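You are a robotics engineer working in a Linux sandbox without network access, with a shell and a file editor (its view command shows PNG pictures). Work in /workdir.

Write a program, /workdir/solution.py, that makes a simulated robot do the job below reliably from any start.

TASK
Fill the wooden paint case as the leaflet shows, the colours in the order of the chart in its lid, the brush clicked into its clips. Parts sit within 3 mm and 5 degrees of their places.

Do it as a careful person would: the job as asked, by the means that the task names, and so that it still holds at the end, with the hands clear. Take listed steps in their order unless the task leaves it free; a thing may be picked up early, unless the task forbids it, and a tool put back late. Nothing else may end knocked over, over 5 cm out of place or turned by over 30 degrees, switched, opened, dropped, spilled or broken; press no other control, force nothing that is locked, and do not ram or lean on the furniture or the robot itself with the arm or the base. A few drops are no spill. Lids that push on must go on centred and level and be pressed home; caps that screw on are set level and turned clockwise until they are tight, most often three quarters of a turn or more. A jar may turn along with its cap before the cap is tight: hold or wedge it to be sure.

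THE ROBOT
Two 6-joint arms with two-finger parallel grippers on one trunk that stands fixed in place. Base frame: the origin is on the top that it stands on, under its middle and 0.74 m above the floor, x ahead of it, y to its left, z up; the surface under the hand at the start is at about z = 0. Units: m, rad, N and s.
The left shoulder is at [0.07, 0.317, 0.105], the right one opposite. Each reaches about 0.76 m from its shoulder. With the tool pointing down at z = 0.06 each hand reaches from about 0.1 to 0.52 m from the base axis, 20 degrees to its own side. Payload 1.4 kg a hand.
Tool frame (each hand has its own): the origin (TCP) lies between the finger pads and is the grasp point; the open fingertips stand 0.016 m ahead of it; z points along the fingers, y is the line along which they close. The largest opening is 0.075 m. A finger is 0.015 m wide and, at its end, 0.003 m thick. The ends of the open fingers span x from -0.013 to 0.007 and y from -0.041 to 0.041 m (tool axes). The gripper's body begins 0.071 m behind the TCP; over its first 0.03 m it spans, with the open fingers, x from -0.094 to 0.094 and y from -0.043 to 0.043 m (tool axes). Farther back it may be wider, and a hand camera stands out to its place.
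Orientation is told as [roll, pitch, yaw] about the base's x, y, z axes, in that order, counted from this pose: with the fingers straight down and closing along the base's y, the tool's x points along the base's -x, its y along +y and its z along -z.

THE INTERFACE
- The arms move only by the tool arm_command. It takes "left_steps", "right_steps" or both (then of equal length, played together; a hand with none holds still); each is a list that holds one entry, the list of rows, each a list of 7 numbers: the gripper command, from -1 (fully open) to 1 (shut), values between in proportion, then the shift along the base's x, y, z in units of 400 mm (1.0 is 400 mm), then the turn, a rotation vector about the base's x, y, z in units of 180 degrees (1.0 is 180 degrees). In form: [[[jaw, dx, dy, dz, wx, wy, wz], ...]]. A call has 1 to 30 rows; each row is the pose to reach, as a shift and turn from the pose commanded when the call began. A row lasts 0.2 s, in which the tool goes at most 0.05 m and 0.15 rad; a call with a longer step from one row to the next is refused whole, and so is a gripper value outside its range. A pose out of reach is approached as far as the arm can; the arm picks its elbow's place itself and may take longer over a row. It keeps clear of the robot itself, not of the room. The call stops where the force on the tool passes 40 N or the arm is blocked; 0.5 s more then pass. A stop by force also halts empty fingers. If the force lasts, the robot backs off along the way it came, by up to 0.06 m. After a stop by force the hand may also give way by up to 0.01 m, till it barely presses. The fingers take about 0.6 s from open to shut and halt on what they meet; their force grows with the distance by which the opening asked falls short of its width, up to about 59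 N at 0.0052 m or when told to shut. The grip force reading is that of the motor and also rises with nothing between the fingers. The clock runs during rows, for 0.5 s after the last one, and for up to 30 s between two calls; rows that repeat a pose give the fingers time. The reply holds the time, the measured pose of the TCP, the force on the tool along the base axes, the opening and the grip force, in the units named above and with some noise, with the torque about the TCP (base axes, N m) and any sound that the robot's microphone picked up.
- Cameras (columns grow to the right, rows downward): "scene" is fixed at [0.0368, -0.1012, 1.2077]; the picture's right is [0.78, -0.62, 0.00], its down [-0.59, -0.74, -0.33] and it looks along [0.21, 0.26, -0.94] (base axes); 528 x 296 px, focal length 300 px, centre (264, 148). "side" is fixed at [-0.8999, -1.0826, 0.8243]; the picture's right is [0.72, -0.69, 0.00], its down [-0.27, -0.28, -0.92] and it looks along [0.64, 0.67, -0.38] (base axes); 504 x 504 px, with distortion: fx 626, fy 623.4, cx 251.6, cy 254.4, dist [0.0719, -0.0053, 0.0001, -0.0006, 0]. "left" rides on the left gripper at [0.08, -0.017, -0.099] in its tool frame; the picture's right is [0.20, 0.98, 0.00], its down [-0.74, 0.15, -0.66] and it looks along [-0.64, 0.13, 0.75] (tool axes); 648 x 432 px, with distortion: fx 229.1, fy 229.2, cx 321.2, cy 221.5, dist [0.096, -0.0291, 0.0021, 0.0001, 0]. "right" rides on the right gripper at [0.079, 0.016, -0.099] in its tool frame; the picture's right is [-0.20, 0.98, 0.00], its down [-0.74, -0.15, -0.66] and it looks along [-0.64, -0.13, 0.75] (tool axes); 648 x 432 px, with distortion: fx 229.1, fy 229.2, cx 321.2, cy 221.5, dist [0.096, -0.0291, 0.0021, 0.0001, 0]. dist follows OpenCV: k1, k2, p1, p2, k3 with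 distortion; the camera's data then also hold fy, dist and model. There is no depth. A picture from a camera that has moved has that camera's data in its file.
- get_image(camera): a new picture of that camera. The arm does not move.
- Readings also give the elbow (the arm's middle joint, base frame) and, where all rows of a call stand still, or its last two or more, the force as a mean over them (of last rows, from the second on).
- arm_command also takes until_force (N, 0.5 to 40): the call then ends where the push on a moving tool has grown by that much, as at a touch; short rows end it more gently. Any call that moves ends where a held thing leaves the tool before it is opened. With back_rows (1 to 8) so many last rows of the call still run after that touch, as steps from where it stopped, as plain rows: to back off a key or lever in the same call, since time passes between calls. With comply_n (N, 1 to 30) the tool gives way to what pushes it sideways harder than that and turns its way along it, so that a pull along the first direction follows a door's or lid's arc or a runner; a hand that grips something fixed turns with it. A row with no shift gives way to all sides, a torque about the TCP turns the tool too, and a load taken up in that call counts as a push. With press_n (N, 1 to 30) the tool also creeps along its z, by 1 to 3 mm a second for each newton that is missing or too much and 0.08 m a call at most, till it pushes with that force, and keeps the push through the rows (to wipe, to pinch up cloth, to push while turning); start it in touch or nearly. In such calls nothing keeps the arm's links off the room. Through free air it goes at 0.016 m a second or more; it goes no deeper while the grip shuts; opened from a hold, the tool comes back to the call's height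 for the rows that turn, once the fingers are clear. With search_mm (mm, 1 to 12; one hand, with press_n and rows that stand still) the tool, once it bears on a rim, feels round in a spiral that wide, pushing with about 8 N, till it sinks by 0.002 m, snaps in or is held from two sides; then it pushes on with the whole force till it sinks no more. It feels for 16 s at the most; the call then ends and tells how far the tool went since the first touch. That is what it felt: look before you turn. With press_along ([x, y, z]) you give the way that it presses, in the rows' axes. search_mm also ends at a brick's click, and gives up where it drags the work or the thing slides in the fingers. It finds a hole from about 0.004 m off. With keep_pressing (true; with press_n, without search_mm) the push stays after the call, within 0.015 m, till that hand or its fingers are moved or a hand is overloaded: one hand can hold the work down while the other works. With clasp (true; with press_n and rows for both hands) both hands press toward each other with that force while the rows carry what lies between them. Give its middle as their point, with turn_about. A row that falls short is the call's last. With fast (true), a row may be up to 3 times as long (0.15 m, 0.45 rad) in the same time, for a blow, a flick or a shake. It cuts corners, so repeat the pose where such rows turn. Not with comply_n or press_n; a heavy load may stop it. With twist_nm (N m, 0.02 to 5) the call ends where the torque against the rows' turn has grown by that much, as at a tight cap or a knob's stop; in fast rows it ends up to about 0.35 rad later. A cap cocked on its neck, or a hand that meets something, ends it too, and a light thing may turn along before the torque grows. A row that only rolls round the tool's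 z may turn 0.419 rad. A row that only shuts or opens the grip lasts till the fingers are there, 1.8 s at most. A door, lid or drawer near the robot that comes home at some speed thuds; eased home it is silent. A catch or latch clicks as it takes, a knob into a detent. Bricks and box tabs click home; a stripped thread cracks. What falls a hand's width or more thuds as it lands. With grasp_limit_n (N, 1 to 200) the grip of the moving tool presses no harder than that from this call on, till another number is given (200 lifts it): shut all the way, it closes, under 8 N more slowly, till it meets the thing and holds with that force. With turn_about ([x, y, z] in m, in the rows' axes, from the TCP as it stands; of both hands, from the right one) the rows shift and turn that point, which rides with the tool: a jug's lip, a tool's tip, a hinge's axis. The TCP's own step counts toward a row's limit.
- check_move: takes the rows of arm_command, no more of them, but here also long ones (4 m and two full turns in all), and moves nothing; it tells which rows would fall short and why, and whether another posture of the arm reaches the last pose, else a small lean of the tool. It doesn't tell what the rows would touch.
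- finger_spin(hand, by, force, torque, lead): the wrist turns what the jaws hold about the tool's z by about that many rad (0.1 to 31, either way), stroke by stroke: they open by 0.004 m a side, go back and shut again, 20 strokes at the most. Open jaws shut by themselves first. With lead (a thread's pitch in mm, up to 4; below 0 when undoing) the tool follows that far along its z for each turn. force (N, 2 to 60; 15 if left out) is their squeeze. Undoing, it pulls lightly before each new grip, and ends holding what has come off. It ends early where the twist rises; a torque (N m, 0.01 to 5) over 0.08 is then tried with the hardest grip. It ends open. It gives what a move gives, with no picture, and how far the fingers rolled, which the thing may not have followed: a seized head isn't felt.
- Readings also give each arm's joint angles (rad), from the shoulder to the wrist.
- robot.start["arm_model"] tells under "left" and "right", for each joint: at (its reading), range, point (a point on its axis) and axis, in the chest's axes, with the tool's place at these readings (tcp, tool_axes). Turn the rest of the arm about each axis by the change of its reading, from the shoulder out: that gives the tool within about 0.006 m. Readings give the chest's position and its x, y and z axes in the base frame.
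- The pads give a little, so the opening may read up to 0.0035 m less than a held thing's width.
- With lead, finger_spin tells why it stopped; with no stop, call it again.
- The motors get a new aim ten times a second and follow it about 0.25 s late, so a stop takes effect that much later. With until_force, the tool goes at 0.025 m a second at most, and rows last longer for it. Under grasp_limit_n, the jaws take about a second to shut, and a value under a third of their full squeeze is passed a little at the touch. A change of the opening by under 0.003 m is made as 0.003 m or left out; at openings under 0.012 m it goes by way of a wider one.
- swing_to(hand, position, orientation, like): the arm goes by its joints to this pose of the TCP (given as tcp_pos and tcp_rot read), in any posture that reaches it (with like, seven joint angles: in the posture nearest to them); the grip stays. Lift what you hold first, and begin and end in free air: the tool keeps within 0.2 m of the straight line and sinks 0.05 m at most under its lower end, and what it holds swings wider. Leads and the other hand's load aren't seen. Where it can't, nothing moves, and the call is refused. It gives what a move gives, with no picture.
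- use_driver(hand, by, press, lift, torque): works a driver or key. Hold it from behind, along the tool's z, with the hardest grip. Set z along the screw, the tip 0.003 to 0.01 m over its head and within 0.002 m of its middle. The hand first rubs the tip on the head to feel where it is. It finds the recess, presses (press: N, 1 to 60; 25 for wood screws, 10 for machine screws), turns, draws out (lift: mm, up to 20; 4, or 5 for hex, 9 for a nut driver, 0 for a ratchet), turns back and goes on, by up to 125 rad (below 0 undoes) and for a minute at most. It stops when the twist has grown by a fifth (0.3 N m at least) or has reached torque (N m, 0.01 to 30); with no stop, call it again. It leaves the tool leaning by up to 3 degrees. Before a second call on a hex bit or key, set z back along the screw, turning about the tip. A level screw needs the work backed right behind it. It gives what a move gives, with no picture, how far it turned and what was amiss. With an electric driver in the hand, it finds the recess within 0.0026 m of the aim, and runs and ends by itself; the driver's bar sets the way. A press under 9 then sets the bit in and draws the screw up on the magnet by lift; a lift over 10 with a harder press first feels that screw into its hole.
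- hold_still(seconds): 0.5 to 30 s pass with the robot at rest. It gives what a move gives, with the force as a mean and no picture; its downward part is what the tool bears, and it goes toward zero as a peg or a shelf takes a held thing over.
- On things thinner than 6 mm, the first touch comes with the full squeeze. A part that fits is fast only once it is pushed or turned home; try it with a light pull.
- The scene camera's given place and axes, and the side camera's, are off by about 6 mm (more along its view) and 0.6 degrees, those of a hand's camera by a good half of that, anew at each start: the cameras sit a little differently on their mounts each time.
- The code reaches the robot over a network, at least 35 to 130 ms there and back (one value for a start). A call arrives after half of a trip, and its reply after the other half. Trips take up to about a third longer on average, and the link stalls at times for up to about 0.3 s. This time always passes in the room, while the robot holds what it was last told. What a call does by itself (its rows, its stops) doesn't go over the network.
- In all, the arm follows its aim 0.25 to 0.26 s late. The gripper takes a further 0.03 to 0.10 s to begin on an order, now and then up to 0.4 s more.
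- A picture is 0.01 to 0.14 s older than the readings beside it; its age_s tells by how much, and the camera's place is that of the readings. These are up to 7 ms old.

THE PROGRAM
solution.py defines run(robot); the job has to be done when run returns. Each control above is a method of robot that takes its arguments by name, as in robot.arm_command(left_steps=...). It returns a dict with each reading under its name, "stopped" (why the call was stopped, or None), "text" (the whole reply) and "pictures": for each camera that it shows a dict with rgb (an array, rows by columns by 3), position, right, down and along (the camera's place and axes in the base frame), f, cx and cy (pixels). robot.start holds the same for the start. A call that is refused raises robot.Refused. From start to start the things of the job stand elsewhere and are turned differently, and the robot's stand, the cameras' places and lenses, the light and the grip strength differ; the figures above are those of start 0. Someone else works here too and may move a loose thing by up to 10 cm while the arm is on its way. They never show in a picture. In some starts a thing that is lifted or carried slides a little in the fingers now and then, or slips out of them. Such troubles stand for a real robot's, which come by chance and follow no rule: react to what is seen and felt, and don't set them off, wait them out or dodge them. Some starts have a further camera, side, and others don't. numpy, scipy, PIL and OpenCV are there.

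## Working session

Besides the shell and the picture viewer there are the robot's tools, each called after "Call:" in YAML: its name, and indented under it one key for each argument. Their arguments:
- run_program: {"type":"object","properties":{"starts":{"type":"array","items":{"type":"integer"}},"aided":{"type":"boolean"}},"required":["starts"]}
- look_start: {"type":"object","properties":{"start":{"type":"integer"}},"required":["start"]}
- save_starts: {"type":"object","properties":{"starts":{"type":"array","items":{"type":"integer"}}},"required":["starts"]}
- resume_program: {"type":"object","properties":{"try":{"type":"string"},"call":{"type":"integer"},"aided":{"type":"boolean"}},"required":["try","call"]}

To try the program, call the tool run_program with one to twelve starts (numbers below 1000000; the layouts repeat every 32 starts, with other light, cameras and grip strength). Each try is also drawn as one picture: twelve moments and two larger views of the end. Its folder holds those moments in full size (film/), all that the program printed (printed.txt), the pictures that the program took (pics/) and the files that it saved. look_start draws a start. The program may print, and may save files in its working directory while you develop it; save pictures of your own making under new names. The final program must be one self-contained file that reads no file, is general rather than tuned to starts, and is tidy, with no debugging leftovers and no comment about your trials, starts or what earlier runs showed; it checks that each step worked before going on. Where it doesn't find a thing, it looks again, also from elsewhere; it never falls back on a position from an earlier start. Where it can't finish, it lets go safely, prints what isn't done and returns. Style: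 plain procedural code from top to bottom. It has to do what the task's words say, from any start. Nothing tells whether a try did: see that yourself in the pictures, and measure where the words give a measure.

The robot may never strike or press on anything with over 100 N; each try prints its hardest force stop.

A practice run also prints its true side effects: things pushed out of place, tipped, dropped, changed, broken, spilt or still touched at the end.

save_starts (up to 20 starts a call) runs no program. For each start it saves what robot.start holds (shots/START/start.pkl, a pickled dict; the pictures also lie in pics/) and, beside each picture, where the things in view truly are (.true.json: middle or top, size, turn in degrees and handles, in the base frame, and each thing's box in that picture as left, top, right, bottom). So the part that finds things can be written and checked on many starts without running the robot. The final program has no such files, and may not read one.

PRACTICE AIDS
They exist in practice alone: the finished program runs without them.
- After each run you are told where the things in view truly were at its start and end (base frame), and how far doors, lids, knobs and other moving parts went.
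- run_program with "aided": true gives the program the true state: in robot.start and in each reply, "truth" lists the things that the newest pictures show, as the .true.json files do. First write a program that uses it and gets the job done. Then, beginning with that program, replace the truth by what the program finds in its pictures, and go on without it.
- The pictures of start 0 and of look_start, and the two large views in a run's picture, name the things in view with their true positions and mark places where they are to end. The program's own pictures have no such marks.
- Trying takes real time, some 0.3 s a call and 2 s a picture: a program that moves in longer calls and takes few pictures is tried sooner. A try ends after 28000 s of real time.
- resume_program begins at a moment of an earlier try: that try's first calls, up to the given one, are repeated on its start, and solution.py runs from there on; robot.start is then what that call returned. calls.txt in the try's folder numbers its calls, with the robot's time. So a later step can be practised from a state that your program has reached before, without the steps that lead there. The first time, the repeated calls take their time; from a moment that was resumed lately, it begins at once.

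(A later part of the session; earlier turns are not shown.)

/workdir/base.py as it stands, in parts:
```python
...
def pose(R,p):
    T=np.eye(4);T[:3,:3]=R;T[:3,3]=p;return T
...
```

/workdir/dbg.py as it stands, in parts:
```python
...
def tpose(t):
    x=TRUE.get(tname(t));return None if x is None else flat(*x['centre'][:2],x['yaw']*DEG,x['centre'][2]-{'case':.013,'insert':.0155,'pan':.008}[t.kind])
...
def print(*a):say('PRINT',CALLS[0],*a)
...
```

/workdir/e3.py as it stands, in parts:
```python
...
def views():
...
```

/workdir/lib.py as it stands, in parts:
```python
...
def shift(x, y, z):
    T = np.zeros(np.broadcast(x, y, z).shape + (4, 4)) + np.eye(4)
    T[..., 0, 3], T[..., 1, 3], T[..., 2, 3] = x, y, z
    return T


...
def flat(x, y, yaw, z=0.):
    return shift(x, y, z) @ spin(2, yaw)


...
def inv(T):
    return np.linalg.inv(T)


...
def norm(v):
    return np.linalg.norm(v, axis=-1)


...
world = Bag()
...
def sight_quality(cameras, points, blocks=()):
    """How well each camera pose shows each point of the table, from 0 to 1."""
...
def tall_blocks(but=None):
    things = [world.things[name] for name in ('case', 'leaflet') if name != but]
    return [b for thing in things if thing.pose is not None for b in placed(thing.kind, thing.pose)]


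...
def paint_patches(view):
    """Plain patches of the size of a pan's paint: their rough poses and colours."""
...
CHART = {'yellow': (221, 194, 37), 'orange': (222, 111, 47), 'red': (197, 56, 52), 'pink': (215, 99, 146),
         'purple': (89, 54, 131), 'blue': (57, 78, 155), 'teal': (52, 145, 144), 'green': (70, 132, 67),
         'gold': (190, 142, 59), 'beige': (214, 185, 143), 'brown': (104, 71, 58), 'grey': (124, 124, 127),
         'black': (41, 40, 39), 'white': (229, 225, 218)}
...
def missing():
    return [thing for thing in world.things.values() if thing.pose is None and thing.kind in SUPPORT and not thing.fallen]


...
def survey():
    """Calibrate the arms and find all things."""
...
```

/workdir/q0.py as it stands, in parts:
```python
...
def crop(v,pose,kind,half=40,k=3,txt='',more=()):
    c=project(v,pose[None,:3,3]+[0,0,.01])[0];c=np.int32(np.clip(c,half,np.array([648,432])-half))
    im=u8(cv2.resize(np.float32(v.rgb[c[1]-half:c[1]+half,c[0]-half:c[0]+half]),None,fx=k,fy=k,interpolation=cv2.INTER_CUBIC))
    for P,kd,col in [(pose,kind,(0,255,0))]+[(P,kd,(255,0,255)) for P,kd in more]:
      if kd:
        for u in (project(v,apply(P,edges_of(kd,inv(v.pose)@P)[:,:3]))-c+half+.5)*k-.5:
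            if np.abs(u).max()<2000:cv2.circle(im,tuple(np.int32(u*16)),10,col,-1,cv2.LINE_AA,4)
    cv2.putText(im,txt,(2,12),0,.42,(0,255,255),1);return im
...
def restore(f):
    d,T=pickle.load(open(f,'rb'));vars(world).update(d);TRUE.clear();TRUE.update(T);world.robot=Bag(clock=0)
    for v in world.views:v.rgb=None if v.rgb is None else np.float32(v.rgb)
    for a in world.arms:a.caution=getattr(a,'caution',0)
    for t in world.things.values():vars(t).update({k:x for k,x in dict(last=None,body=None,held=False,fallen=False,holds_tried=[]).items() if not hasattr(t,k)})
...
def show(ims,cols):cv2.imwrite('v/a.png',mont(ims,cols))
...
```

```bash
cd /workdir; cat src/j_handle.py; cat dbg.py t8.py mk.sh
```

```text
# ---------------------------------------------------------------- handling the parts

def tool_now(arm):
    return true_tool(arm, arm.q)


def steer(arm, tools, pushes=None, pace=.012):
    """Move through true tool poses, allowing for sag and friction; at each, push with the given force."""
    aims, q, drag = [arm.aim], arm.q, arm.drag
    for tool, push in zip(tools, np.zeros((len(tools), 3)) if pushes is None else pushes):
        goal = readings_for(arm, tool)
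        q, drag = goal, np.clip(drag + 4 * (goal - q), -FRICTION, FRICTION)
        aims.append(np.clip(goal + arm.sag + drag + give(goal, push), LOWER - .01, UPPER + .01))
    return play(arm, [q for a, b in zip(aims, aims[1:]) for q in eased(arm, a, b, pace)] + aims[-1:])


def reach(arm, tool, tolerance=1.2 * MM):
    """Bring the tool to a pose in free air."""
    for _ in range(5):
        steer(arm, [tool])
        note_sag(arm, .6)
        if norm((tool - tool_now(arm))[:3, 3] * [1, 1, .7]) < tolerance:
            break


def relax(arm):
    """Stop pushing."""
    steer(arm, [tool_now(arm)], [[0, 0, -.3]])


def set_jaws(arm, opening, **options):
    play(arm, [arm.aim] * 3, opening, **options)


def locate(view, thing, spread=spread_of(2, 1.5, .5, 2)):
    """Bring a thing's pose up to date; tells whether the picture bears it out."""
    fit = thing.pose is not None and measure(view, thing, thing.pose, spread)
    if fit and fit.support > SUPPORT[thing.kind]:
        set_pose(thing, fit.place)
        return True
    return False


# How far a part may be from where it was gripped, in the tool's axes: as it is, and after it has slid.
IN_GRIP = np.diag(np.r_[np.array([1.2, .4, 1.2]) * MM, np.array([.6, 2, .6]) * DEG])
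SLID = np.diag(np.r_[np.array([4, .6, 4]) * MM, np.array([1.5, 10, 1.5]) * DEG])


def look_at_load(arm):
    """Take a picture and measure how the part sits in the fingers."""
    thing, view = arm.held, look(arm)
    if arm.width < .003:
        raise Trouble(f'the {thing.name} has slipped out')
    tool = view.pose @ inv(true_mount(arm))
    tight, loose = (measure(view, thing, tool @ thing.gripped, adjoint(inv(thing.gripped)) @ s) for s in (IN_GRIP, SLID))
    if tight and loose.support > max(SUPPORT[thing.kind], tight.support + .12):
        thing.in_hand = thing.gripped = true_mount(arm) @ loose.pose
    elif tight and tight.support > SUPPORT[thing.kind]:
        thing.in_hand = true_mount(arm) @ tight.pose
    thing.pose = tool @ thing.in_hand
    return view


def take_hold(thing, pick):
    """Go to the part, making sure of its place on the way, and shut the fingers on it."""
    arm, width = pick.arm, pick.grip['width']

    def tool(distance):
        return along(pick.way, distance) @ settled(thing.pose) @ pick.hold

    travel(arm, readings_for(arm, tool(HOVER)), width + PICK_GAP)
    planned, view = thing.pose, look(arm)
    learn_from(view)
    if not locate(view, thing, spread_of(3, 2, .5, 4)):
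        lose(thing)
        identify([view])
        raise Trouble(f'the {thing.name} is not where it was')
    if norm(twist(inv(planned) @ thing.pose) * [1, 1, .7, .05, .05, .05 * (thing.kind != 'dipper')]) > .012:
        raise Trouble(f'the {thing.name} has been moved')
    reach(arm, tool(.016), 2 * MM)
    if not locate(look(arm), thing):
        raise Trouble(f'the {thing.name} is out of sight')
    reach(arm, tool(0))
    set_jaws(arm, 0, grasp_limit_n=SQUEEZE[thing.kind])
    if not .5 * width - .001 < arm.width < width + .004:
        raise Trouble(f'the {thing.name} is not between the fingers')


def pick_up(thing, pick):
    arm = pick.arm
    thing.holds_tried, thing.ways_tried = thing.holds_tried + [pick.grip['pose']], []
    take_hold(thing, pick)
    error = twist(inv(tool_now(arm)) @ settled(thing.pose) @ pick.hold)
    thing.in_hand = thing.gripped = motion(error * [1, 0, 1, 0, 1, 0]) @ inv(pick.hold)
    arm.held, thing.held, thing.body = thing, True, None
    steer(arm, [along(pick.way, HOVER) @ tool_now(arm)], pace=.02)
    look_at_load(arm)


def held_costs(arm, paths):
    grip = np.array([(inv(arm.held.in_hand), arm.width + .001, 0)], GRIP)
    return put_costs(arm, paths, grip, obstacles(arm, [arm.held.name]), SLACK)[:, 0]


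def let_go(arm, thing):
    """Open as far as there is room, and draw back."""
    relax(arm)
    tool, widths = tool_now(arm), arm.width + np.array([.0045, .007, .01, .014])
    room = clearance(arm, np.tile(np.clip(arm.q, LOWER, UPPER), (len(widths), 1)), widths, obstacles(arm, [thing.name]))
    set_jaws(arm, widths[max(0, (room > min(.0015, room[0] - 1e-4)).sum() - 1) * (room[0] > .0005)])
    arm.held, thing.held = None, False
    steer(arm, [shift(0, 0, HOVER) @ tool])


def set_down(arm, spots):
    """Stand the part on the table, where it can be gripped anew; or, if this grip can't, tip it toward upright."""
    thing, (paths, onward) = arm.held, spots
    rests, extra = np.eye(4)[None], [0]
    if thing.kind in SMALL:
        turned, left = tipped(thing.kind, thing.in_hand)
        rests, extra = np.vstack([rests, grounded(thing.kind, turned)]), np.r_[0, left + 6]
    paths = paths[:, None, None] @ TURNS[thing.kind][:, None, None] @ rests[:, None]
    cost = np.broadcast_to(onward[:, None, None] / (1 + 3 * thing.fallen) + extra, paths.shape[:3]).ravel()
    paths = paths.reshape(-1, len(LIFTS), 4, 4)
    cost = cost + held_costs(arm, paths) + RANDOM.uniform(0, .5 * len(thing.holds_tried), len(cost))
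    if not np.isfinite(cost).any():
        raise Trouble(f'there is nowhere to set the {thing.name} down')
    path = paths[cost.argmin()]
    travel(arm, readings_for(arm, path[-1] @ inv(thing.in_hand)))
    learn_from(look_at_load(arm))
    reach(arm, path[1] @ inv(thing.in_hand), 2 * MM)
    steer(arm, [path[0] @ inv(thing.in_hand)] * 2, [[0, 0, 0], [0, 0, -1]], .005)
    thing.pose = level(tool_now(arm) @ thing.in_hand, .004 * (thing.kind == 'brush'))
    thing.fallen = thing.kind in SMALL and tilt_of(path[0]) > 10 * DEG
    let_go(arm, thing)
    view = look(arm)
    if thing.fallen or not locate(view, thing, spread_of(3, 2, .5, 5)):
        lose(thing)
        identify([view])


def off_seat(thing, pose):
    """How far a part at this pose is from its place: sideways, upward and in tilt."""
    place = SEATS[thing.name]
    T = inv(world.things[place.parent].pose @ place.home) @ pose
    return norm(T[:2, 3]), T[2, 3], np.arcsin(min(1, norm(T[2, :1 if thing.kind == 'brush' else 2])))


def slide_in(arm, tools, lead):
    """Dip the leading end in, slide up to the wall and level out, with a light push and a little shaking.

    The camera tells least along its line of sight, so if the part comes to rest on the rim, it is tried further along that line.
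    """
    def push(path, steps):
        steer(arm, [path[step[0]] for step in steps], apply(spin(2, lead), np.array(steps)[:, 1:] * [1, 1, -1]), .006)

    sight = tools[HOME, :3, 0] * [1, 1, 0]
    for offset in np.array([.8, 3, -1.4, 5.2, -3.6]) * MM * (1 if arm.held.kind == 'pan' else .5):
        path = along(sight / norm(sight), offset) @ tools
        push(path, [(READY, 0, 0, 0), (READY, 0, 0, 0), (DIPPED, 0, 0, 0), (DIPPED, 0, 0, 1.5), (DIPPED, 0, .7, 2), (DIPPED, 0, -.7, 2)])
        if tool_now(arm)[2, 3] - path[DIPPED, 2, 3] < 3.2 * MM:
            push(path, [(AGAINST, .8, .6, 1.5), (AGAINST, 1.2, -.6, 1.5), (AGAINST, 1.2, 0, 2), (HOME, .5, 0, 2), (HOME, 0, .8, 2.5),
                        (HOME, -.8, 0, 2.5), (HOME, 0, -.8, 2.5), (HOME, .4, 0, 2.5), (HOME, 0, 0, 1.2)])
            return


def click_in(arm, tools):
    """Lay the brush into the clips and press it, harder and harder, until it is heard to snap in."""
    axis, across = (tools[HOME] @ arm.held.in_hand)[:3, :2].T
    world.heard = ''
    for offset in (0, 1.6 * MM, -1.6 * MM):
        home = along(axis, offset) @ tools[HOME]
        steer(arm, [shift(0, 0, 3 * MM) @ home] + [home] * 4,
              np.outer([0, 0, .8, -.8, 0], across) - np.outer([0, 1.5, 2, 2, 2], [0, 0, 1]), .006)
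        for force in (12, 19, 26, 32):
            if 'snap' not in world.heard:
                steer(arm, [home], [[0, 0, -force]], .008)
        steer(arm, [home], [[0, 0, -1]])
        if 'snap' in world.heard:
            return True
    return False


def find_parent(view, parent):
    """Make sure of the place of what a part goes into; if it is not there, the case has to be looked for."""
    if not locate(view, parent) and not locate(view, parent, spread_of(6, 5, 1, 3)):
        lose(world.things['case'])
        identify([view])
        raise Trouble(f'the {parent.name} is not where it was')


def put_in(arm):
    """Put the part into its seat, and let go only when it is seen to be in; False if this grip doesn't get it there."""
    thing = arm.held
    place = SEATS[thing.name]
    parent = world.things[place.parent]
    while len(thing.ways_tried) < 3:
        cost = held_costs(arm, seat_paths(thing)) + sum(2 * (place.leads == lead) for lead in thing.ways_tried)
        if not np.isfinite(cost).any():
            return False
        k = cost.argmin()
        thing.ways_tried.append(place.leads[k])
        travel(arm, readings_for(arm, seat_paths(thing)[k, ABOVE] @ inv(thing.in_hand)))
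        view = look_at_load(arm)
        learn_from(view)
        find_parent(view, parent)
        if np.isinf(held_costs(arm, seat_paths(thing)[k, None])[0]):
            continue
        for _ in range(4):
            reach(arm, seat_paths(thing)[k, READY] @ inv(thing.in_hand), .9 * MM)
            locate(look_at_load(arm), parent, spread_of(1, 1, .3, .5))
            if norm((seat_paths(thing)[k, READY] - thing.pose)[:2, 3]) < 1.2 * MM:
                break
        tools = seat_paths(thing)[k] @ inv(thing.in_hand)
        if thing.kind == 'brush':
            seated = click_in(arm, tools)
        else:
            slide_in(arm, tools, heading(parent.pose) + place.leads[k])
            locate(look_at_load(arm), parent, spread_of(1.5, 1.5, .4, .6))
            sideways, upward, _ = off_seat(thing, thing.pose)
            seated = sideways < 7 * MM and upward < 4.3 * MM
        if seated:
            let_go(arm, thing)
            thing.pose, thing.done, thing.fallen = parent.pose @ place.home, True, False
            check_seat(look(arm), thing)
            return True
        relax(arm)
        steer(arm, [shift(0, 0, .03) @ tool_now(arm)])
    return False


def check_seat(view, thing):
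    """Tell from a picture whether a part sits in its place; if the picture leaves that open, nothing changes."""
    place = SEATS[thing.name]
    parent = world.things[place.parent]
    if thing.kind == 'brush' or not locate(view, parent):
        return
    home, upright = parent.pose @ place.home, Bag(name=thing.name, kind=thing.kind, fallen=False)
    tight, loose = (measure(view, upright, home, s) for s in (spread_of(.7, .7, 1, 1), spread_of(3, 3, 7, 5)))
    if tight and tight.share > .4:
        fit = loose if loose.support > max(.75, tight.support + .08) else tight
        sideways, upward, tilt = off_seat(thing, fit.place)
        if fit.support > .68:
            thing.done = sideways < 2.5 * MM and upward < 2 * MM and tilt < 5 * DEG
            thing.pose, thing.fallen = home if thing.done else fit.place, False
        elif fit.support < .7 * SUPPORT[thing.kind]:
            lose(thing)


def put_aside(thing):
    pick = thing.kind in GRIPS and plan_pick(thing, direct=False)
    if not pick:
        raise Trouble(f'the {thing.name} cannot be gripped')
    pick_up(thing, pick)
    set_down(pick.arm, pick.spots)


def in_the_way(goal):
    """The things that the case would run into on its way to this pose."""
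    case = world.things['case']
    blocks = [b for share in (.3, .6, 1) for b in placed('case', along((goal - case.pose)[:3, 3], share) @ case.pose)]

    def gap(thing, blocks):
        return distances(np.pad(apply(thing.pose, surface_points(thing.kind)), ((0, 0), (0, 1))), blocks)

    return [thing for thing in world.things.values() if thing.pose is not None and thing is not case and not thing.done
            and gap(thing, blocks) < min(.006, gap(thing, placed('case', case.pose)) - .001)]


def hardship(thing):
    """How hard it is to get at the part and at its seat. A part that is not found is taken to be under the lid."""
    case = world.things['case']
    if thing.pose is None:
        return 60 + 500 * world.case_shift @ case.pose[:3, 1]
    pick = best_pick(thing, fallen_grips(thing) if thing.fallen else GRIPS[thing.kind], lambda arm, useful: 0)
    rough = not pick and thing.kind in SMALL and not thing.fallen and best_pick(thing, rough_grips(thing.kind), lambda arm, useful: 5)
    seat_cost = min((seat_costs(arm, thing) + GRIPS[thing.kind]['cost']).min() for arm in world.arms)
    return ((pick or rough).cost if pick or rough else 60) + min(seat_cost, 30)


def case_astray():
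    return norm(world.case_shift) > CASE_PLAY + .005


def better_case_pose(thing):
    """Where the case should stand to make this part easier; None if moving it would not help."""
    case = world.things['case']
    now, best, least = case.pose, None, hardship(thing) - 3 + 25 * case_astray()
    for distance, way in grid([CASE_PLAY, 2 * CASE_PLAY], heading(now) + np.arange(0, 360, 30) * DEG):
        goal = shift(*distance * np.array([np.cos(way), np.sin(way), 0]) - world.case_shift) @ now
        blocking = in_the_way(goal)
        corners = apply(goal, surface_points('case'))
        on_table = (corners[:, :2] @ WALL_NORMALS < world.table_reach).all()
        if on_table and distances(np.pad(corners, ((0, 0), (0, 1))), BLOCKS['stand']) > .01 and all(
                other.kind in GRIPS and other is not thing for other in blocking):
            set_pose(case, goal)
            cost = hardship(thing) + len(blocking) + 25 * (distance > CASE_PLAY)
            set_pose(case, now)
            if cost < least:
                best, least = goal, cost
    return best


def slide_case(goal):
    """Clear the way, and slide the case over the table by a clip of the insert."""
    case, insert = world.things['case'], world.things['insert']
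    for thing in in_the_way(goal):
        put_aside(thing)
    pick = best_pick(insert, GRIPS['insert'], lambda arm, useful: 0)
    if not pick or in_the_way(goal):
        raise Trouble('the case cannot be moved')
    arm, push = pick.arm, np.array([0, 0, -1.])
    take_hold(insert, pick)
    start, way, case.body = tool_now(arm), (goal - case.pose)[:3, 3] * [1, 1, 0], None
    for share in np.minimum(1, np.arange(1, 36) * .006 / norm(way)):
        steer(arm, [along(way, share) @ start], [push], .006)
        miss = share * way - (tool_now(arm) - start)[:3, 3]
        push[:2] = np.clip(push[:2] + 120 * miss[:2], -12, 12)
        if share == 1 and norm(miss[:2]) < .003:
            break
    before = case.pose
    set_pose(case, level(tool_now(arm) @ inv(start) @ case.pose))
    world.case_shift = world.case_shift + (case.pose - before)[:3, 3] * [1, 1, 0]
    let_go(arm, insert)
    find_parent(look(arm), insert)

import pickle,time
np.set_printoptions(precision=1,suppress=True,linewidth=170,legacy='1.25')
TRUE={};CALLS=[0];LOG=[];FITS=[];TAG=[''];LAST=[0];JL=[];SEEN=set()
CAP=[1150]
def say(*a):open('log.txt','a').write(' '.join(str(x) for x in a)+'\n')
class Enough(BaseException):pass
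class Spy:
    def __init__(s,r):s.r=r;s.start=r.start;s.Refused=r.Refused;s.keep(r.start);s.clock=0
    def keep(s,rep):
        for t in rep.get('truth') or []:TRUE[t['name']]=t
    def __getattr__(s,n):
        def f(**k):
            if CALLS[0]>CAP[0]:raise Enough()
            rep=getattr(s.r,n)(**k);CALLS[0]+=1;s.keep(rep);s.clock=rep.get('clock',s.clock)
            odd=[l for l in rep.get('text','').split('\n') if n!='get_image' and not l.startswith(('left_','right_','clock','chest','left joints allow','right joints allow','stops so far')) and l.strip()]+[k for k in rep if k not in SEEN and not SEEN.add(k) and CALLS[0]>3 and k!='taken' and 'mean' not in k and 'allow' not in k]
            if rep.get('stopped') or odd:say('   !!',CALLS[0],str(rep.get('stopped'))[:70],str(odd)[:200])
            return rep
        return f
def tname(t):return {'case':'wooden paint case','insert':'white pan insert'}.get(t.name,t.name+' paint pan')
def tpose(t):
    x=TRUE.get(tname(t));return None if x is None else flat(*x['centre'][:2],x['yaw']*DEG,x['centre'][2]-{'case':.013,'insert':.0155,'pan':.008}[t.kind])
def mmdeg(T):return twist(T)*np.r_[[1e3]*3,[1/DEG]*3]
def slim(v):
    w=Bag(**{k:x for k,x in vars(v).items() if k not in('pans','to_edge','edge_pixels')});w.hand=v.arm.name;w.arm=None
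    w.rgb=cv2.imencode('.jpg',v.rgb.astype(np.uint8),[1,97,cv2.IMWRITE_JPEG_SAMPLING_FACTOR,cv2.IMWRITE_JPEG_SAMPLING_FACTOR_444])[1];w.mask=cv2.imencode('.png',v.mask)[1];w.labels=None;return w
def save(tag,pix=False):
    d=dict(vars(world));d['robot']=None;R=[(v,v.rgb,v.mask,v.labels) for v in world.views]
    for v,r,m,l in R:
        if pix and r is not None:v.rgb=r.astype(np.uint8)
        else:v.rgb=v.mask=v.labels=None
    pickle.dump((d,TRUE),open(tag+'.pkl','wb'))
    for v,r,m,l in R:v.rgb,v.mask,v.labels=r,m,l
def report():
    P=[(t,tpose(t)) for t in world.things.values() if t.pose is not None and tpose(t) is not None]
    if len(P)>3:
        A=np.array([T[:2,3] for t,T in P]);B=np.array([t.pose[:2,3] for t,T in P]);ok=norm(A-B)<.04
        a,b=(A-A[ok].mean(0))@[1,1j],(B-B[ok].mean(0))@[1,1j];ang=np.angle((b*a.conj())[ok].sum());e=np.abs(a*np.exp(1j*ang)-b)*1e3
        say('  err median',np.median(e).round(1),'bad',[(t.name,x.round(1)) for (t,T),x in zip(P,e) if x>2.5])
    say('  views',len(world.views),'missing',[t.name for t in world.things.values() if t.pose is None],'clock',world.robot.clock,'calls',CALLS[0],'cpu',round(time.process_time()),'MB',__import__('resource').getrusage(0).ru_maxrss//1024)
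def wrap(name):
    def deco(g):
        f=globals()[name];globals()[name]=lambda *a,**k:g(f,*a,**k)
    return deco
@wrap('measure')
def _(f,view,thing,pose,spread):
    r=f(view,thing,pose,spread)
    if TAG[0]:
        if LAST[0] is not view:LAST[0]=view;FITS.append((slim(view),TAG[0],CALLS[0],[]))
        FITS[-1][3].append((thing.name,thing.kind+'!'*bool(thing.fallen),inv(view.pose)@pose,r and r.pose,r and r.support,r and r.share));thing.dbg=r and (round(r.support,2),round(r.share,2))
    return r
@wrap('play')
def _(f,arm,*a,**k):
    r=f(arm,*a,**k);JL.append((CALLS[0],arm.name,arm.aim,arm.q,arm.force,np.array(r[arm.name+'_ft_torque']),arm.width));return r
def rel(t):
    H=world.things[SEATS[t.name].parent].pose@SEATS[t.name].home
    return min((mmdeg(inv(H)@t.pose@S) for S in TURNS[t.kind]),key=lambda x:norm(x[3:]))
def f1(x):return '['+' '.join('%.1f'%v for v in x)+']'
@wrap('look_at_load')
def _(f,arm):
    t=arm.held;old=t.gripped;v=f(arm);F=FITS[-1][3]
    say('   c%d load'%CALLS[0],[x[4] and round(x[4],2) for x in F[:2]],'SLID'*(old is not t.gripped),f1(mmdeg(t.in_hand@inv(old))),'w%.1f'%(arm.width*1e3),'F',f1(arm.force));return v
@wrap('locate')
def _(f,view,thing,*a):
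    old=thing.pose;r=f(view,thing,*a);h=view.arm.held
    say('   c%d loc'%CALLS[0],thing.name,getattr(thing,'dbg',0),f1(mmdeg(inv(old)@thing.pose)) if r else 'FAILED','rel '+f1(rel(h)) if h else '');return r
@wrap('lose')
def _(f,t):say('   LOST',t.name,getattr(t,'dbg',0));f(t)
@wrap('plan_pick')
def _(f,t,*a,**k):
    TAG[0]=t.name;t0=time.process_time();p=f(t,*a,**k)
    say(t.name,'call',CALLS[0],p and (p.arm.name,round(p.cost,1),'w',round(p.grip['width']*1e3),'lean',round(np.arcsin((t.pose@p.hold)[2,0])/DEG),'FALLEN'*bool(t.fallen),'via spot' if p.spots else ''),'%.1fs'%(time.process_time()-t0));return p
@wrap('off_seat')
def _(f,t,pose):
    r=f(t,pose)
    if t.held:say('   c%d IN'%CALLS[0],t.name,f1([r[0]*1e3,r[1]*1e3,r[2]/DEG]),'ok' if r[0]<.007 and r[1]<.0043 else 'MISSED')
    return r
@wrap('click_in')
def _(f,arm,tools):r=f(arm,tools);say('   c%d CLICK'%CALLS[0],r);return r
@wrap('put_in')
def _(f,arm):
    r=f(arm)
    if not r:say('   NO WAY IN')
    return r
@wrap('seek')
def _(f,t):say('   SEEK',t.name,CALLS[0]);TAG[0]='seek';f(t);say('   found',t.pose is not None)
@wrap('slide_case')
def _(f,goal):
    c=world.things['case'];say('SLIDE',CALLS[0],f1(mmdeg(inv(c.pose)@goal)),[t.name for t in in_the_way(goal)]);f(goal);say('   slid',f1(mmdeg(inv(goal)@c.pose)))
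@wrap('better_case_pose')
def _(f,t):t0=time.process_time();r=f(t);say('   better case pose',r is not None,'%.1fs'%(time.process_time()-t0));return r
@wrap('check_seat')
def _(f,view,t):
    f(view,t);par=world.things[SEATS[t.name].parent];F=[x for x in FITS[-1][3] if x[0]==t.name and x[3] is not None][-2:]
    say('   c%d seat'%CALLS[0],t.name,t.done,*['%.2f/%.2f %s'%(x[4],x[5],f1(mmdeg(inv(x[2])@x[3])[:5])) for x in F],
        'TRUE '+f1(mmdeg(inv(tpose(par)@SEATS[t.name].home)@tpose(t))[:3]) if tpose(t) is not None and tpose(par) is not None else '')
@wrap('survey')
def _(f):f();report();save('survey',True)
def print(*a):say('PRINT',CALLS[0],*a)
@wrap('run')
def _(f,robot):
    try:f(Spy(robot));report()
    except Enough:say('CAP');report()
    except Exception:
        import traceback;say('CRASH',traceback.format_exc())
    finally:finish();save('end')
def finish():
    pickle.dump(FITS,open('fits.pkl','wb'));pickle.dump(JL,open('joints.pkl','wb'));say('DONE',len(contents()),[n for n in SEATS if not world.things[n].done])
def truly(t):
    x=TRUE.get(tname(t));c=tpose(world.things['case'])
    return '' if x is None else 'true %s tilt %s in case frame %s'%(x['centre'],x.get('tilt'),f1(apply(inv(c),[x['centre']])[0]*1e3) if c is not None else '')
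@wrap('search_fallen')
def _(f,t,views):
    t0=time.process_time();P,sc=f(t,views);tag='fallen%d'%CALLS[0];save(tag);pickle.dump((t.name,[slim(v) for v in views],P,sc),open(tag+'v.pkl','wb'))
    say('   c%d FALLEN'%CALLS[0],t.name,round(sc,2),P is not None and (f1(P[:3,3]*1e3),'up',f1(P[2,:3])),'last',f1(t.last[:3,3]*1e3),truly(t),'%.1fs'%(time.process_time()-t0));return P,sc
@wrap('carry_on')
def _(f,t):
    if not any(a.held for a in world.arms):save('at%d'%CALLS[0])
    f(t)
@wrap('slide_in')
def _(f,arm,tools,lead):
    n=len(JL);f(arm,tools,lead);say('   pecks',[f1((true_tool(arm,j[3])-tools[DIPPED])[:3,3]*1e3) for j in JL[n:]])
@wrap('set_down')
def _(f,arm,spots):t=arm.held;f(arm,spots);say('   c%d DOWN'%CALLS[0],t.name,t.fallen,truly(t))
def resume(robot,f):
    d,T=pickle.load(open(f,'rb'));vars(world).update(d);TRUE.update(T);world.robot=Spy(robot)
    world.heard='';world.case_shift=getattr(world,'case_shift',np.zeros(3));note(robot.start)

DROPTEST={19: [-0.2344, 0.4145, 1.5182], 4: [0.5859, -0.3339, 1.5259], 22: [0.2899, -0.2689, 1.2099]}
MODE=[None];DROPPED=set()
PLAN={'orange':'table','red':'table','pink':'table','first dipper':'table','second dipper':'table','eraser':'table','green':'case','gold':'case'}
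ORDER=['insert','yellow','orange','red','pink','first dipper','second dipper','eraser','green','gold']
@wrap('wake_up')
def _(f,robot):
    for s,p in DROPTEST.items():
        if norm(np.array(p)-robot.start['pictures']['scene']['position'])<.001:MODE[0]=s;say('DROPTEST',s)
    if MODE[0]:
        keep={n:SEATS[n] for n in ORDER};SEATS.clear();SEATS.update(keep);CAP[0]=1250
    f(robot)
@wrap('put_in')
def _(f,arm):
    t=arm.held
    if MODE[0] and t.name in PLAN and t.name not in DROPPED:
        DROPPED.add(t.name);R=np.random.default_rng(MODE[0]*100+len(DROPPED))
        base=tool_now(arm) if PLAN[t.name]=='table' else seat_paths(t)[held_costs(arm,seat_paths(t)).argmin(),ABOVE]@inv(t.in_hand)
        T=shift(*R.normal(size=(2,300))*.02,R.uniform(.0,.07,300))@base@spin(1,R.uniform(-1,1,300))
        q=readings_for(arm,T);ok=(room_for(arm)(q)>.008)&(tilt_of(T@t.in_hand)>(.5 if PLAN[t.name]=='table' else 0))
        if ok.any():
            travel(arm,q[ok][0]);say('DROP',t.name,CALLS[0],f1((tool_now(arm)@t.in_hand)[:3,3]*1e3));set_jaws(arm,arm.width+.015);arm.width=0
            raise Trouble('dropped on purpose')
    return f(arm)
#!/bin/bash
cd /workdir; cat src/[a-z]_*.py > lib.py; cat lib.py "$@" > solution.py; python3 -m pyflakes solution.py 2>/dev/null | head
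```

```bash
cd /workdir; cat q0.py; grep -v -E "^\s+c[0-9]+ (load|loc)" runs/018_start13/log.txt | cut -c1-190 | head -80
```

```text
from p0 import *
exec(open('dbg.py').read().split('def wrap')[0]);say=print
def replay(s):
    lay_out();st,log,r=pickle.load(open(f'runs/007_start{s}/log.pkl','rb'));setup(st);first_glance(Bag(start=st))
    for h,p,way,aim,q,tr in log:
        a=world.arms[h=='right'];a.way=way;world.views.append(as_view(p,a))
    TRUE.clear()
    for f in glob.glob(f'shots/{s}/pics/*.true.json'):
        for t in json.load(open(f))['things']:TRUE[t['name']]=t
    calibrate_on_colours()
    for v in world.views:extend_table(v)
    identify(world.views);world.robot=Bag(clock=0);calibrate_on_things()
def crop(v,pose,kind,half=40,k=3,txt='',more=()):
    c=project(v,pose[None,:3,3]+[0,0,.01])[0];c=np.int32(np.clip(c,half,np.array([648,432])-half))
    im=u8(cv2.resize(np.float32(v.rgb[c[1]-half:c[1]+half,c[0]-half:c[0]+half]),None,fx=k,fy=k,interpolation=cv2.INTER_CUBIC))
    for P,kd,col in [(pose,kind,(0,255,0))]+[(P,kd,(255,0,255)) for P,kd in more]:
      if kd:
        for u in (project(v,apply(P,edges_of(kd,inv(v.pose)@P)[:,:3]))-c+half+.5)*k-.5:
            if np.abs(u).max()<2000:cv2.circle(im,tuple(np.int32(u*16)),10,col,-1,cv2.LINE_AA,4)
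    cv2.putText(im,txt,(2,12),0,.42,(0,255,255),1);return im
def best_views(pose,n,but=None):
    q=sight_quality(np.array([v.pose for v in world.views]),pose[None,:3,3]+[0,0,.03],tall_blocks(but))[:,0];return [world.views[k] for k in np.argsort(-q)[:n]]
def restore(f):
    d,T=pickle.load(open(f,'rb'));vars(world).update(d);TRUE.clear();TRUE.update(T);world.robot=Bag(clock=0)
    for v in world.views:v.rgb=None if v.rgb is None else np.float32(v.rgb)
    for a in world.arms:a.caution=getattr(a,'caution',0)
    for t in world.things.values():vars(t).update({k:x for k,x in dict(last=None,body=None,held=False,fallen=False,holds_tried=[]).items() if not hasattr(t,k)})
def fits(run,calls=None):
    F=pickle.load(open(f'runs/{run}/fits.pkl','rb'))
    F=[e for e in F if calls is None or e[2] in calls]
    for v,*_ in F:v.rgb=np.float32(cv2.imdecode(v.rgb,1));v.mask=cv2.imdecode(v.mask,0)
    return F
def draw(e,box=None,k=2,over=True):
    v,tag,c,F=e;x0,y0,x1,y1=box or (0,0,648,300)
    im=u8(cv2.resize(np.float32(v.rgb[y0:y1,x0:x1]),None,fx=k,fy=k,interpolation=cv2.INTER_CUBIC))
    for n,kd,g,P,s,sh in F if over else []:
        if P is not None:
            for u in (pixels(v,apply(P,edges_of(kd.strip('!'),P,'!' in kd)[:,:3]))-[x0,y0]+.5)*k-.5:
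                if np.abs(u).max()<3000:cv2.circle(im,tuple(np.int32(u*16)),10,(0,255,0) if s>SUPPORT[kd.strip('!')] else (0,0,255),-1,cv2.LINE_AA,4)
    cv2.putText(im,f'{tag} c{c} '+' '.join(f'{n[:3]} {s:.2f}' for n,kd,g,P,s,sh in F if s is not None),(2,12),0,.45,(0,255,255),1);return im
def show(ims,cols):cv2.imwrite('v/a.png',mont(ims,cols))
def misses(view,T,edges,reach=2.):
    offsets,strength,slope=edge_profiles(view,T,edges,reach+.5)
    peaks=(strength[:,1:-1]>=strength[:,:-2])&(strength[:,1:-1]>strength[:,2:])
    k=(peaks*np.minimum(strength[:,1:-1],40)*np.exp(-(offsets[1:-1]/reach)**2)).argmax(1)
    a,b,c=(strength[np.arange(len(k)),k+j] for j in range(3))
    miss=offsets[k+1]+.25*np.clip((a-c)/np.minimum(a-2*b+c,-1e-6),-1,1);found=peaks[np.arange(len(k)),k]&(b>4)
    return miss,found*np.minimum(b/15,1),slope,b
def tune(items,model,p,sd,rounds=8):
    # items: [view,T_cam,blocks,spread]; model(p,eye)->edges (same rows for all p)
    p=np.array(p,float)
    for r in range(rounds):
        H=np.diag(np.array(sd,float)**-2.);g=np.zeros(len(p));tot=[]
        for it in items:
            v,T,bl,sp=it;eye=inv(T)[:3,3];E=model(p,eye);ok=in_sight(v,apply(v.pose@T,E[:,:3]),bl)
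            if ok.sum()<16:continue
            E=E[ok];m,w,S,_=misses(v,T,E,3 if r<2 else 2);w=w/(1+(m/(1.2 if r<3 else .6))**2)**2
            Jp=np.array([((model(p+1e-3*e,eye)[ok,:3]-E[:,:3])*S[:,:3]).sum(1)/1e-3 for e in np.eye(len(p))]).T
            A=np.c_[S,E[:,9]];W=inv(sp);P0=np.zeros((7,7));P0[:6,:6]=W.T@W*.16;P0[6,6]=2
            AA=A.T@(A*w[:,None])+P0;AJ=A.T@(Jp*w[:,None]);Am=A.T@(w*m)
            H+=Jp.T@(Jp*w[:,None])-AJ.T@np.linalg.solve(AA,AJ);g+=Jp.T@(w*m)-AJ.T@np.linalg.solve(AA,Am);it.append((AA,AJ,Am));tot.append(np.median(np.abs(m[w>.05])))
        d=np.linalg.solve(H,g);p+=d
        for it in items:
            if len(it)>4:AA,AJ,Am=it.pop();it[1]=it[1]@motion(np.linalg.solve(AA,Am-AJ@d)[:6])
    print('p',np.round(p,2).tolist(),'sd',np.round(.3*np.sqrt(np.diag(inv(H))),2).tolist(),'miss',np.round(np.mean(tot),3),len(tot));return p
  err median 0.4 bad []
  views 28 missing ['yellow'] clock 292.3 calls 84 cpu 49 MB 196
insert call 84 ('right', 1.5, 'w', 15, 'lean', -16, '', '') 0.1s
   pecks ['[-3.2 2.3 -5.2]', '[-1.4 -0.2 -11.7]']
   c101 IN insert [0.3 0.5 0.3] ok
   c105 seat insert True 1.00/0.73 [0.7 -0.3 -0.1 0.1 0.0] 1.00/0.73 [0.8 -0.3 -0.1 0.1 0.0] TRUE [1.5 -0.1 1.0]
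   SEEK yellow 105
   found True
yellow call 127 ('left', 2.5, 'w', 36, 'lean', -24, '', '') 0.1s
   pecks ['[-4.4 -1.4 0.2]', '[-2.9 1.3 -2.6]']
   c147 IN yellow [0.5 1.7 3.7] ok
   c151 seat yellow True 1.00/1.00 [-0.7 0.0 -0.2 0.2 2.1] 1.00/1.00 [-1.9 -0.0 0.4 0.5 3.2] TRUE [179.7 -76.2 -1.5]
orange call 151 ('right', 1.9, 'w', 36, 'lean', -16, '', '') 0.2s
   pecks ['[-0.4 -0.6 -1.5]', '[-0.5 -0.1 -3.7]']
   c174 IN orange [0.9 0.5 0.9] ok
   c178 seat orange True 1.00/1.00 [-0.2 0.1 -0.1 -0.3 1.4] 1.00/1.00 [-0.7 0.1 0.1 -0.7 2.2] TRUE [119.9 -76.5 -1.5]
red call 178 ('right', 3.9, 'w', 24, 'lean', 16, '', '') 0.2s
   pecks ['[0.1 1.1 -1.2]', '[-0.6 2.7 -1.8]']
   c210 IN red [0.7 2.5 0.3] ok
   c214 seat red True 1.00/0.97 [0.3 0.4 0.4 0.1 0.5] 1.00/0.97 [0.1 1.2 1.8 2.1 1.8] TRUE [59.1 -76.5 -1.5]
pink call 214 ('left', 3.4, 'w', 36, 'lean', -32, '', '') 0.1s
   pecks ['[-0.3 0.3 -0.5]', '[-0.8 0.1 -3.8]']
   c234 IN pink [1.5 1.2 3.6] ok
   c238 seat pink True 0.83/1.00 [-0.1 -0.3 0.2 0.2 -0.2] 0.83/1.00 [-0.3 -0.3 0.3 0.2 -0.2] TRUE [-0.5 -75.9 -1.5]
purple call 238 ('left', 3.3, 'w', 36, 'lean', -32, '', '') 0.2s
   pecks ['[-0.2 0.9 0.2]', '[-0.2 -1.0 -3.1]']
   c265 IN purple [1.6 1.1 4.1] ok
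   c269 seat purple True 1.00/1.00 [-0.3 -0.3 -0.1 0.2 0.5] 1.00/1.00 [-0.6 -0.3 0.0 0.2 0.7] TRUE [-59.2 -75.4 -1.5]
blue call 269 ('right', 4.4, 'w', 36, 'lean', -40, '', '') 0.2s
   pecks ['[-0.1 0.5 1.7]', '[0.9 0.5 -1.3]']
   c296 IN blue [2.0 2.3 3.4] ok
   c300 seat blue True 0.85/1.00 [0.3 0.6 0.4 0.2 -1.2] 0.85/1.00 [0.7 0.6 0.3 0.3 -1.7] TRUE [-120.2 -76.4 -1.5]
teal call 300 ('left', 69.4, 'w', 36, 'lean', 0, '', 'via spot') 1.6s
   better case pose True 2.2s
SLIDE 300 [-0.0 -42.0 -0.2 0.0 0.0 -0.0] []
   LOST insert (0.34, 0.81)
PRINT 302 the insert is not where it was
   SEEK insert 303
   c305 seat insert False TRUE [-0.2 -0.9 1.0]
   c307 seat insert False TRUE [-0.2 -0.9 1.0]
   LOST insert (0.34, 0.81)
   c309 seat insert False 0.32/0.69 [-1.3 0.5 -0.9 1.2 -1.2] 0.35/0.69 [0.4 -0.6 -0.1 7.1 -3.0] TRUE [-0.2 -0.9 1.0]
   c312 seat insert False TRUE [-0.2 -0.9 1.0]
   c315 seat insert False TRUE [-0.2 -0.9 1.0]
   c318 seat insert False TRUE [-0.2 -0.9 1.0]
   c323 seat insert False TRUE [-0.2 -0.9 1.0]
   found False
PRINT 323 the insert cannot be found
   SEEK insert 324
   c328 seat insert False TRUE [-0.2 -0.9 1.0]
   c331 seat insert False 0.55/0.67 [-1.5 -1.0 -1.4 0.2 -2.0] 0.71/0.67 [-3.6 -7.0 1.4 1.1 -0.7] TRUE [-0.2 -0.9 1.0]
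   c334 seat insert False TRUE [-0.2 -0.9 1.0]
   c338 seat insert False TRUE [-0.2 -0.9 1.0]
   c342 seat insert False 0.87/0.48 [-1.8 -3.7 -0.7 2.0 -1.1] 0.91/0.48 [-4.9 -6.4 2.8 1.7 -0.0] TRUE [-0.2 -0.9 1.0]
   found True
insert call 342 ('right', 0.5, 'w', 16, 'lean', 9, '', '') 0.2s
PRINT 353 the insert is not between the fingers
insert call 355 ('right', 1.8, 'w', 16, 'lean', 24, '', '') 0.2s
PRINT 365 the insert is not between the fingers
insert call 367 ('right', 1.8, 'w', 16, 'lean', -24, '', '') 0.2s
   LOST insert (0.47, 0.66)
PRINT 370 the insert is not where it was
   SEEK insert 371
   c373 seat insert False TRUE [0.9 -0.1 1.0]
   c375 seat insert False TRUE [0.9 -0.1 1.0]
   c378 seat insert False TRUE [0.9 -0.1 1.0]
   c381 seat insert False TRUE [0.9 -0.1 1.0]
   c384 seat insert False TRUE [0.9 -0.1 1.0]
   c387 seat insert False TRUE [0.9 -0.1 1.0]
   c390 seat insert False TRUE [0.9 -0.1 1.0]
   found False
PRINT 390 the insert cannot be found
   SEEK insert 391
   c393 seat insert False TRUE [0.9 -0.1 1.0]
   c396 seat insert False 0.49/0.60 [-0.3 -0.6 -0.7 0.8 0.1] 0.82/0.60 [-3.2 -0.5 -1.2 0.8 0.4] TRUE [0.9 -0.1 1.0]
   found True
insert call 396 ('right', 2.3, 'w', 16, 'lean', 8, '', '') 0.2s
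PRINT 409 the insert is not between the fingers
insert call 411 ('right', 2.8, 'w', 15, 'lean', -32, '', '') 0.2s
PRINT 417 the insert is not between the fingers
```

```bash
cd /workdir; for s in 0 1 2 3 4 5 6 9 13 19 22; do echo "== $s"; grep -E "err median|views" runs/018_start$s/log.txt | head -2 | cut -c1-200; done; ls runs/018_start4 | head -30
```

```text
== 0
  err median 0.5 bad []
  views 28 missing ['black'] clock 265.7 calls 76 cpu 49 MB 194
== 1
  err median 0.8 bad []
  views 18 missing [] clock 138.0 calls 49 cpu 17 MB 171
== 2
  err median 0.6 bad []
  views 18 missing [] clock 143.0 calls 49 cpu 17 MB 173
== 3
  err median 0.8 bad []
  views 28 missing ['red', 'teal'] clock 280.9 calls 81 cpu 48 MB 195
== 4
  err median 0.4 bad [('white', 3.1)]
  views 28 missing ['yellow', 'brown'] clock 258.8 calls 77 cpu 48 MB 194
== 5
  err median 0.4 bad []
  views 28 missing ['yellow', 'teal'] clock 286.4 calls 82 cpu 48 MB 197
== 6
  err median 0.5 bad []
  views 22 missing [] clock 211.1 calls 61 cpu 32 MB 188
== 9
  err median 0.5 bad []
  views 28 missing ['beige'] clock 268.5 calls 79 cpu 49 MB 195
== 13
  err median 0.4 bad []
  views 28 missing ['yellow'] clock 292.3 calls 84 cpu 49 MB 196
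== 19
  err median 0.3 bad []
  views 18 missing [] clock 146.0 calls 51 cpu 17 MB 174
== 22
  err median 0.4 bad []
  views 20 missing [] clock 177.1 calls 57 cpu 23 MB 184
at122.pkl
at142.pkl
at162.pkl
at181.pkl
at206.pkl
at243.pkl
at255.pkl
at276.pkl
at77.pkl
at87.pkl
calls.txt
end.pkl
fallen262.pkl
fallen262v.pkl
fallen268.pkl
fallen268v.pkl
fallen275.pkl
fallen275v.pkl
fallen293.pkl
fallen293v.pkl
film
film.png
fits.pkl
joints.pkl
log.txt
pics
printed.txt
solution.py
survey.pkl
```

```bash
cd /workdir; ./mk.sh dbg.py; cat p0.py; cat > s1.py <<'E'
from q0 import *
def align():
    P=[(t,tpose(t)) for t in world.things.values() if t.pose is not None and tpose(t) is not None]
    A=np.array([T[:2,3] for t,T in P]);B=np.array([t.pose[:2,3] for t,T in P]);ok=norm(A-B)<.04
    a,b=(A-A[ok].mean(0))@[1,1j],(B-B[ok].mean(0))@[1,1j];ang=np.angle((b*a.conj())[ok].sum())
    return flat(*B[ok].mean(0),ang)@shift(*-A[ok].mean(0),0)
if __name__=='__main__':
  ims=[]
  for s in (0,3,4,5,9,13):
    restore(f'runs/018_start{s}/survey.pkl');G=align();case=world.things['case'].pose
    for t in missing():
        T=tpose(t)
        if T is None:print(s,t.name,'no truth');continue
        T=G@T;q=sight_quality(np.array([v.pose for v in world.views]),T[None,:3,3]+[0,0,.016],tall_blocks())[:,0]
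        print(s,t.name,'xy',T[:2,3].round(3)*1e3,'in case',(inv(case)@T)[:2,3]*1e3,'q',np.sort(q)[::-1][:4]*100)
        for k in np.argsort(-q)[:3]:
            v=world.views[k];near=[(round(p.support,2),list(CHART)[p.misfit.argmin()],round(p.misfit.min(),2)) for p in v.pans if norm((v.pose@p.seen-T)[:2,3])<.02]
            pp=[1 for p in paint_patches(v) if norm((p.pose-T)[:2,3])<.02]
            print('    view',k,near,pp);ims.append(crop(v,T,'',txt=f'{s} {t.name} {q[k]:.2f}',k=2))
  show(ims,9)
E
python3 s1.py
```

```text
from lib import *
import lib,pickle,json,glob,time
from mont import mont
np.set_printoptions(precision=2,suppress=True,linewidth=170)
COL='yellow orange red pink purple blue teal green gold beige brown grey black white'.split()
def truth(s):
    d={}
    for f in glob.glob(f'shots/{s%32}/pics/*.true.json'):
        for t in json.load(open(f))['things']: d[t['name']]=flat(*t['centre'][:2],t['yaw']*DEG)
    if s%32==0:d['orange paint pan']=flat(.489,.111,98*DEG)
    return d
def setup(st):
    world.arms=[];world.views=[];world.sightings=[];world.leniency=3e4
    for name,side in(('left',1),('right',-1)):
        mount=inv(read_tool(st,name))@camera_pose(st['pictures'][name])
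        world.arms.append(Bag(name=name,side=side,base=shift(.06,.3*side,0),mount=mount,cal=np.zeros(30),way=0,q=np.zeros(6),width=.075,held=None))
def loadlog(f):
    st,log,r=pickle.load(open(f,'rb'));setup(st);V=[]
    for h,p,way,aim,q,tr in log:
        a=world.arms[h=='right'];a.way=way;V.append(as_view(p,a))
    return st,V
def u8(a):return np.ascontiguousarray(a[...,::-1].clip(0,255).astype(np.uint8))
def tablecol(v):
    L=np.log(v.rgb[::4,::4]+5);m=(L[...,2]-L[...,0]>.08)&(np.abs(L[...,1]-(L[...,0]+L[...,2])/2)<.1)&(L[...,1]>4.1)&(v.mask[::4,::4]>0)
    return np.median(v.rgb[::4,::4][m],0),m.mean()
def loadcal(s):
    st,V=loadlog(f'runs/007_start{s}/log.pkl');c=pickle.load(open(f'runs/007_start{s}/cal.pkl','rb'))
    for a,x in zip(world.arms,c[-1]):a.cal=x
    for v,(p,sl) in zip(V,c):v.pose=p;v.slip=sl;v.mask=open_area(v)
    return st,V,{k:c[-2]@T for k,T in truth(s).items()}
0 black xy [426. 204.] in case [-38.3 124.4] q [98.8  0.   0.   0. ]
    view 25 [(0.96, 'black', 0.41)] [1]
    view 0 [] []
    view 2 [] []
3 red xy [ 444. -157.] in case [176.8 124.1] q [100.   71.7  66.6  35.5]
    view 22 [(1.0, 'red', 0.07)] [1]
    view 9 [(1.0, 'red', 0.49)] [1]
    view 11 [(0.96, 'red', 0.47)] [1]
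3 teal xy [472. 135.] in case [-116.1  130.5] q [100.   0.   0.   0.]
    view 25 [(1.0, 'teal', 0.54)] [1]
    view 0 [] [1]
    view 2 [] []
4 yellow xy [409. 143.] in case [ -26.5 -158.8] q [100.   74.8  18.1   0. ]
    view 24 [(1.0, 'yellow', 0.67)] [1]
    view 0 [(0.99, 'yellow', 0.63)] [1]
    view 19 [(0.98, 'yellow', 0.27)] [1]
4 brown xy [ 330. -188.] in case [ 91.4 161. ] q [100.  100.  100.   89.3]
    view 9 [(1.0, 'brown', 0.34)] [1]
    view 18 [(1.0, 'brown', 0.28)] [1]
    view 26 [(1.0, 'brown', 0.17)] [1]
5 yellow xy [408.  99.] in case [-179.2  109.6] q [100.  100.   69.1  38.8]
    view 4 [(1.0, 'yellow', 0.54)] [1]
    view 24 [(1.0, 'yellow', 0.51)] [1]
    view 0 [(0.83, 'yellow', 0.56)] [1]
5 teal xy [ 490. -138.] in case [ 66.7 158.7] q [100.   0.   0.   0.]
    view 18 [(1.0, 'teal', 0.47)] [1]
    view 0 [] []
    view 2 [] []
9 beige xy [510.  22.] in case [-91.3 150.6] q [49.4  0.   0.   0. ]
    view 18 [] [1]
    view 0 [] []
    view 2 [] [1]
13 yellow xy [324. 463.] in case [-116.9  520.8] q [100.   0.   0.   0.]
    view 1 [(1.0, 'yellow', 0.22)] [1]
    view 0 [] []
    view 2 [(1.0, 'yellow', 0.09)] [1]
```

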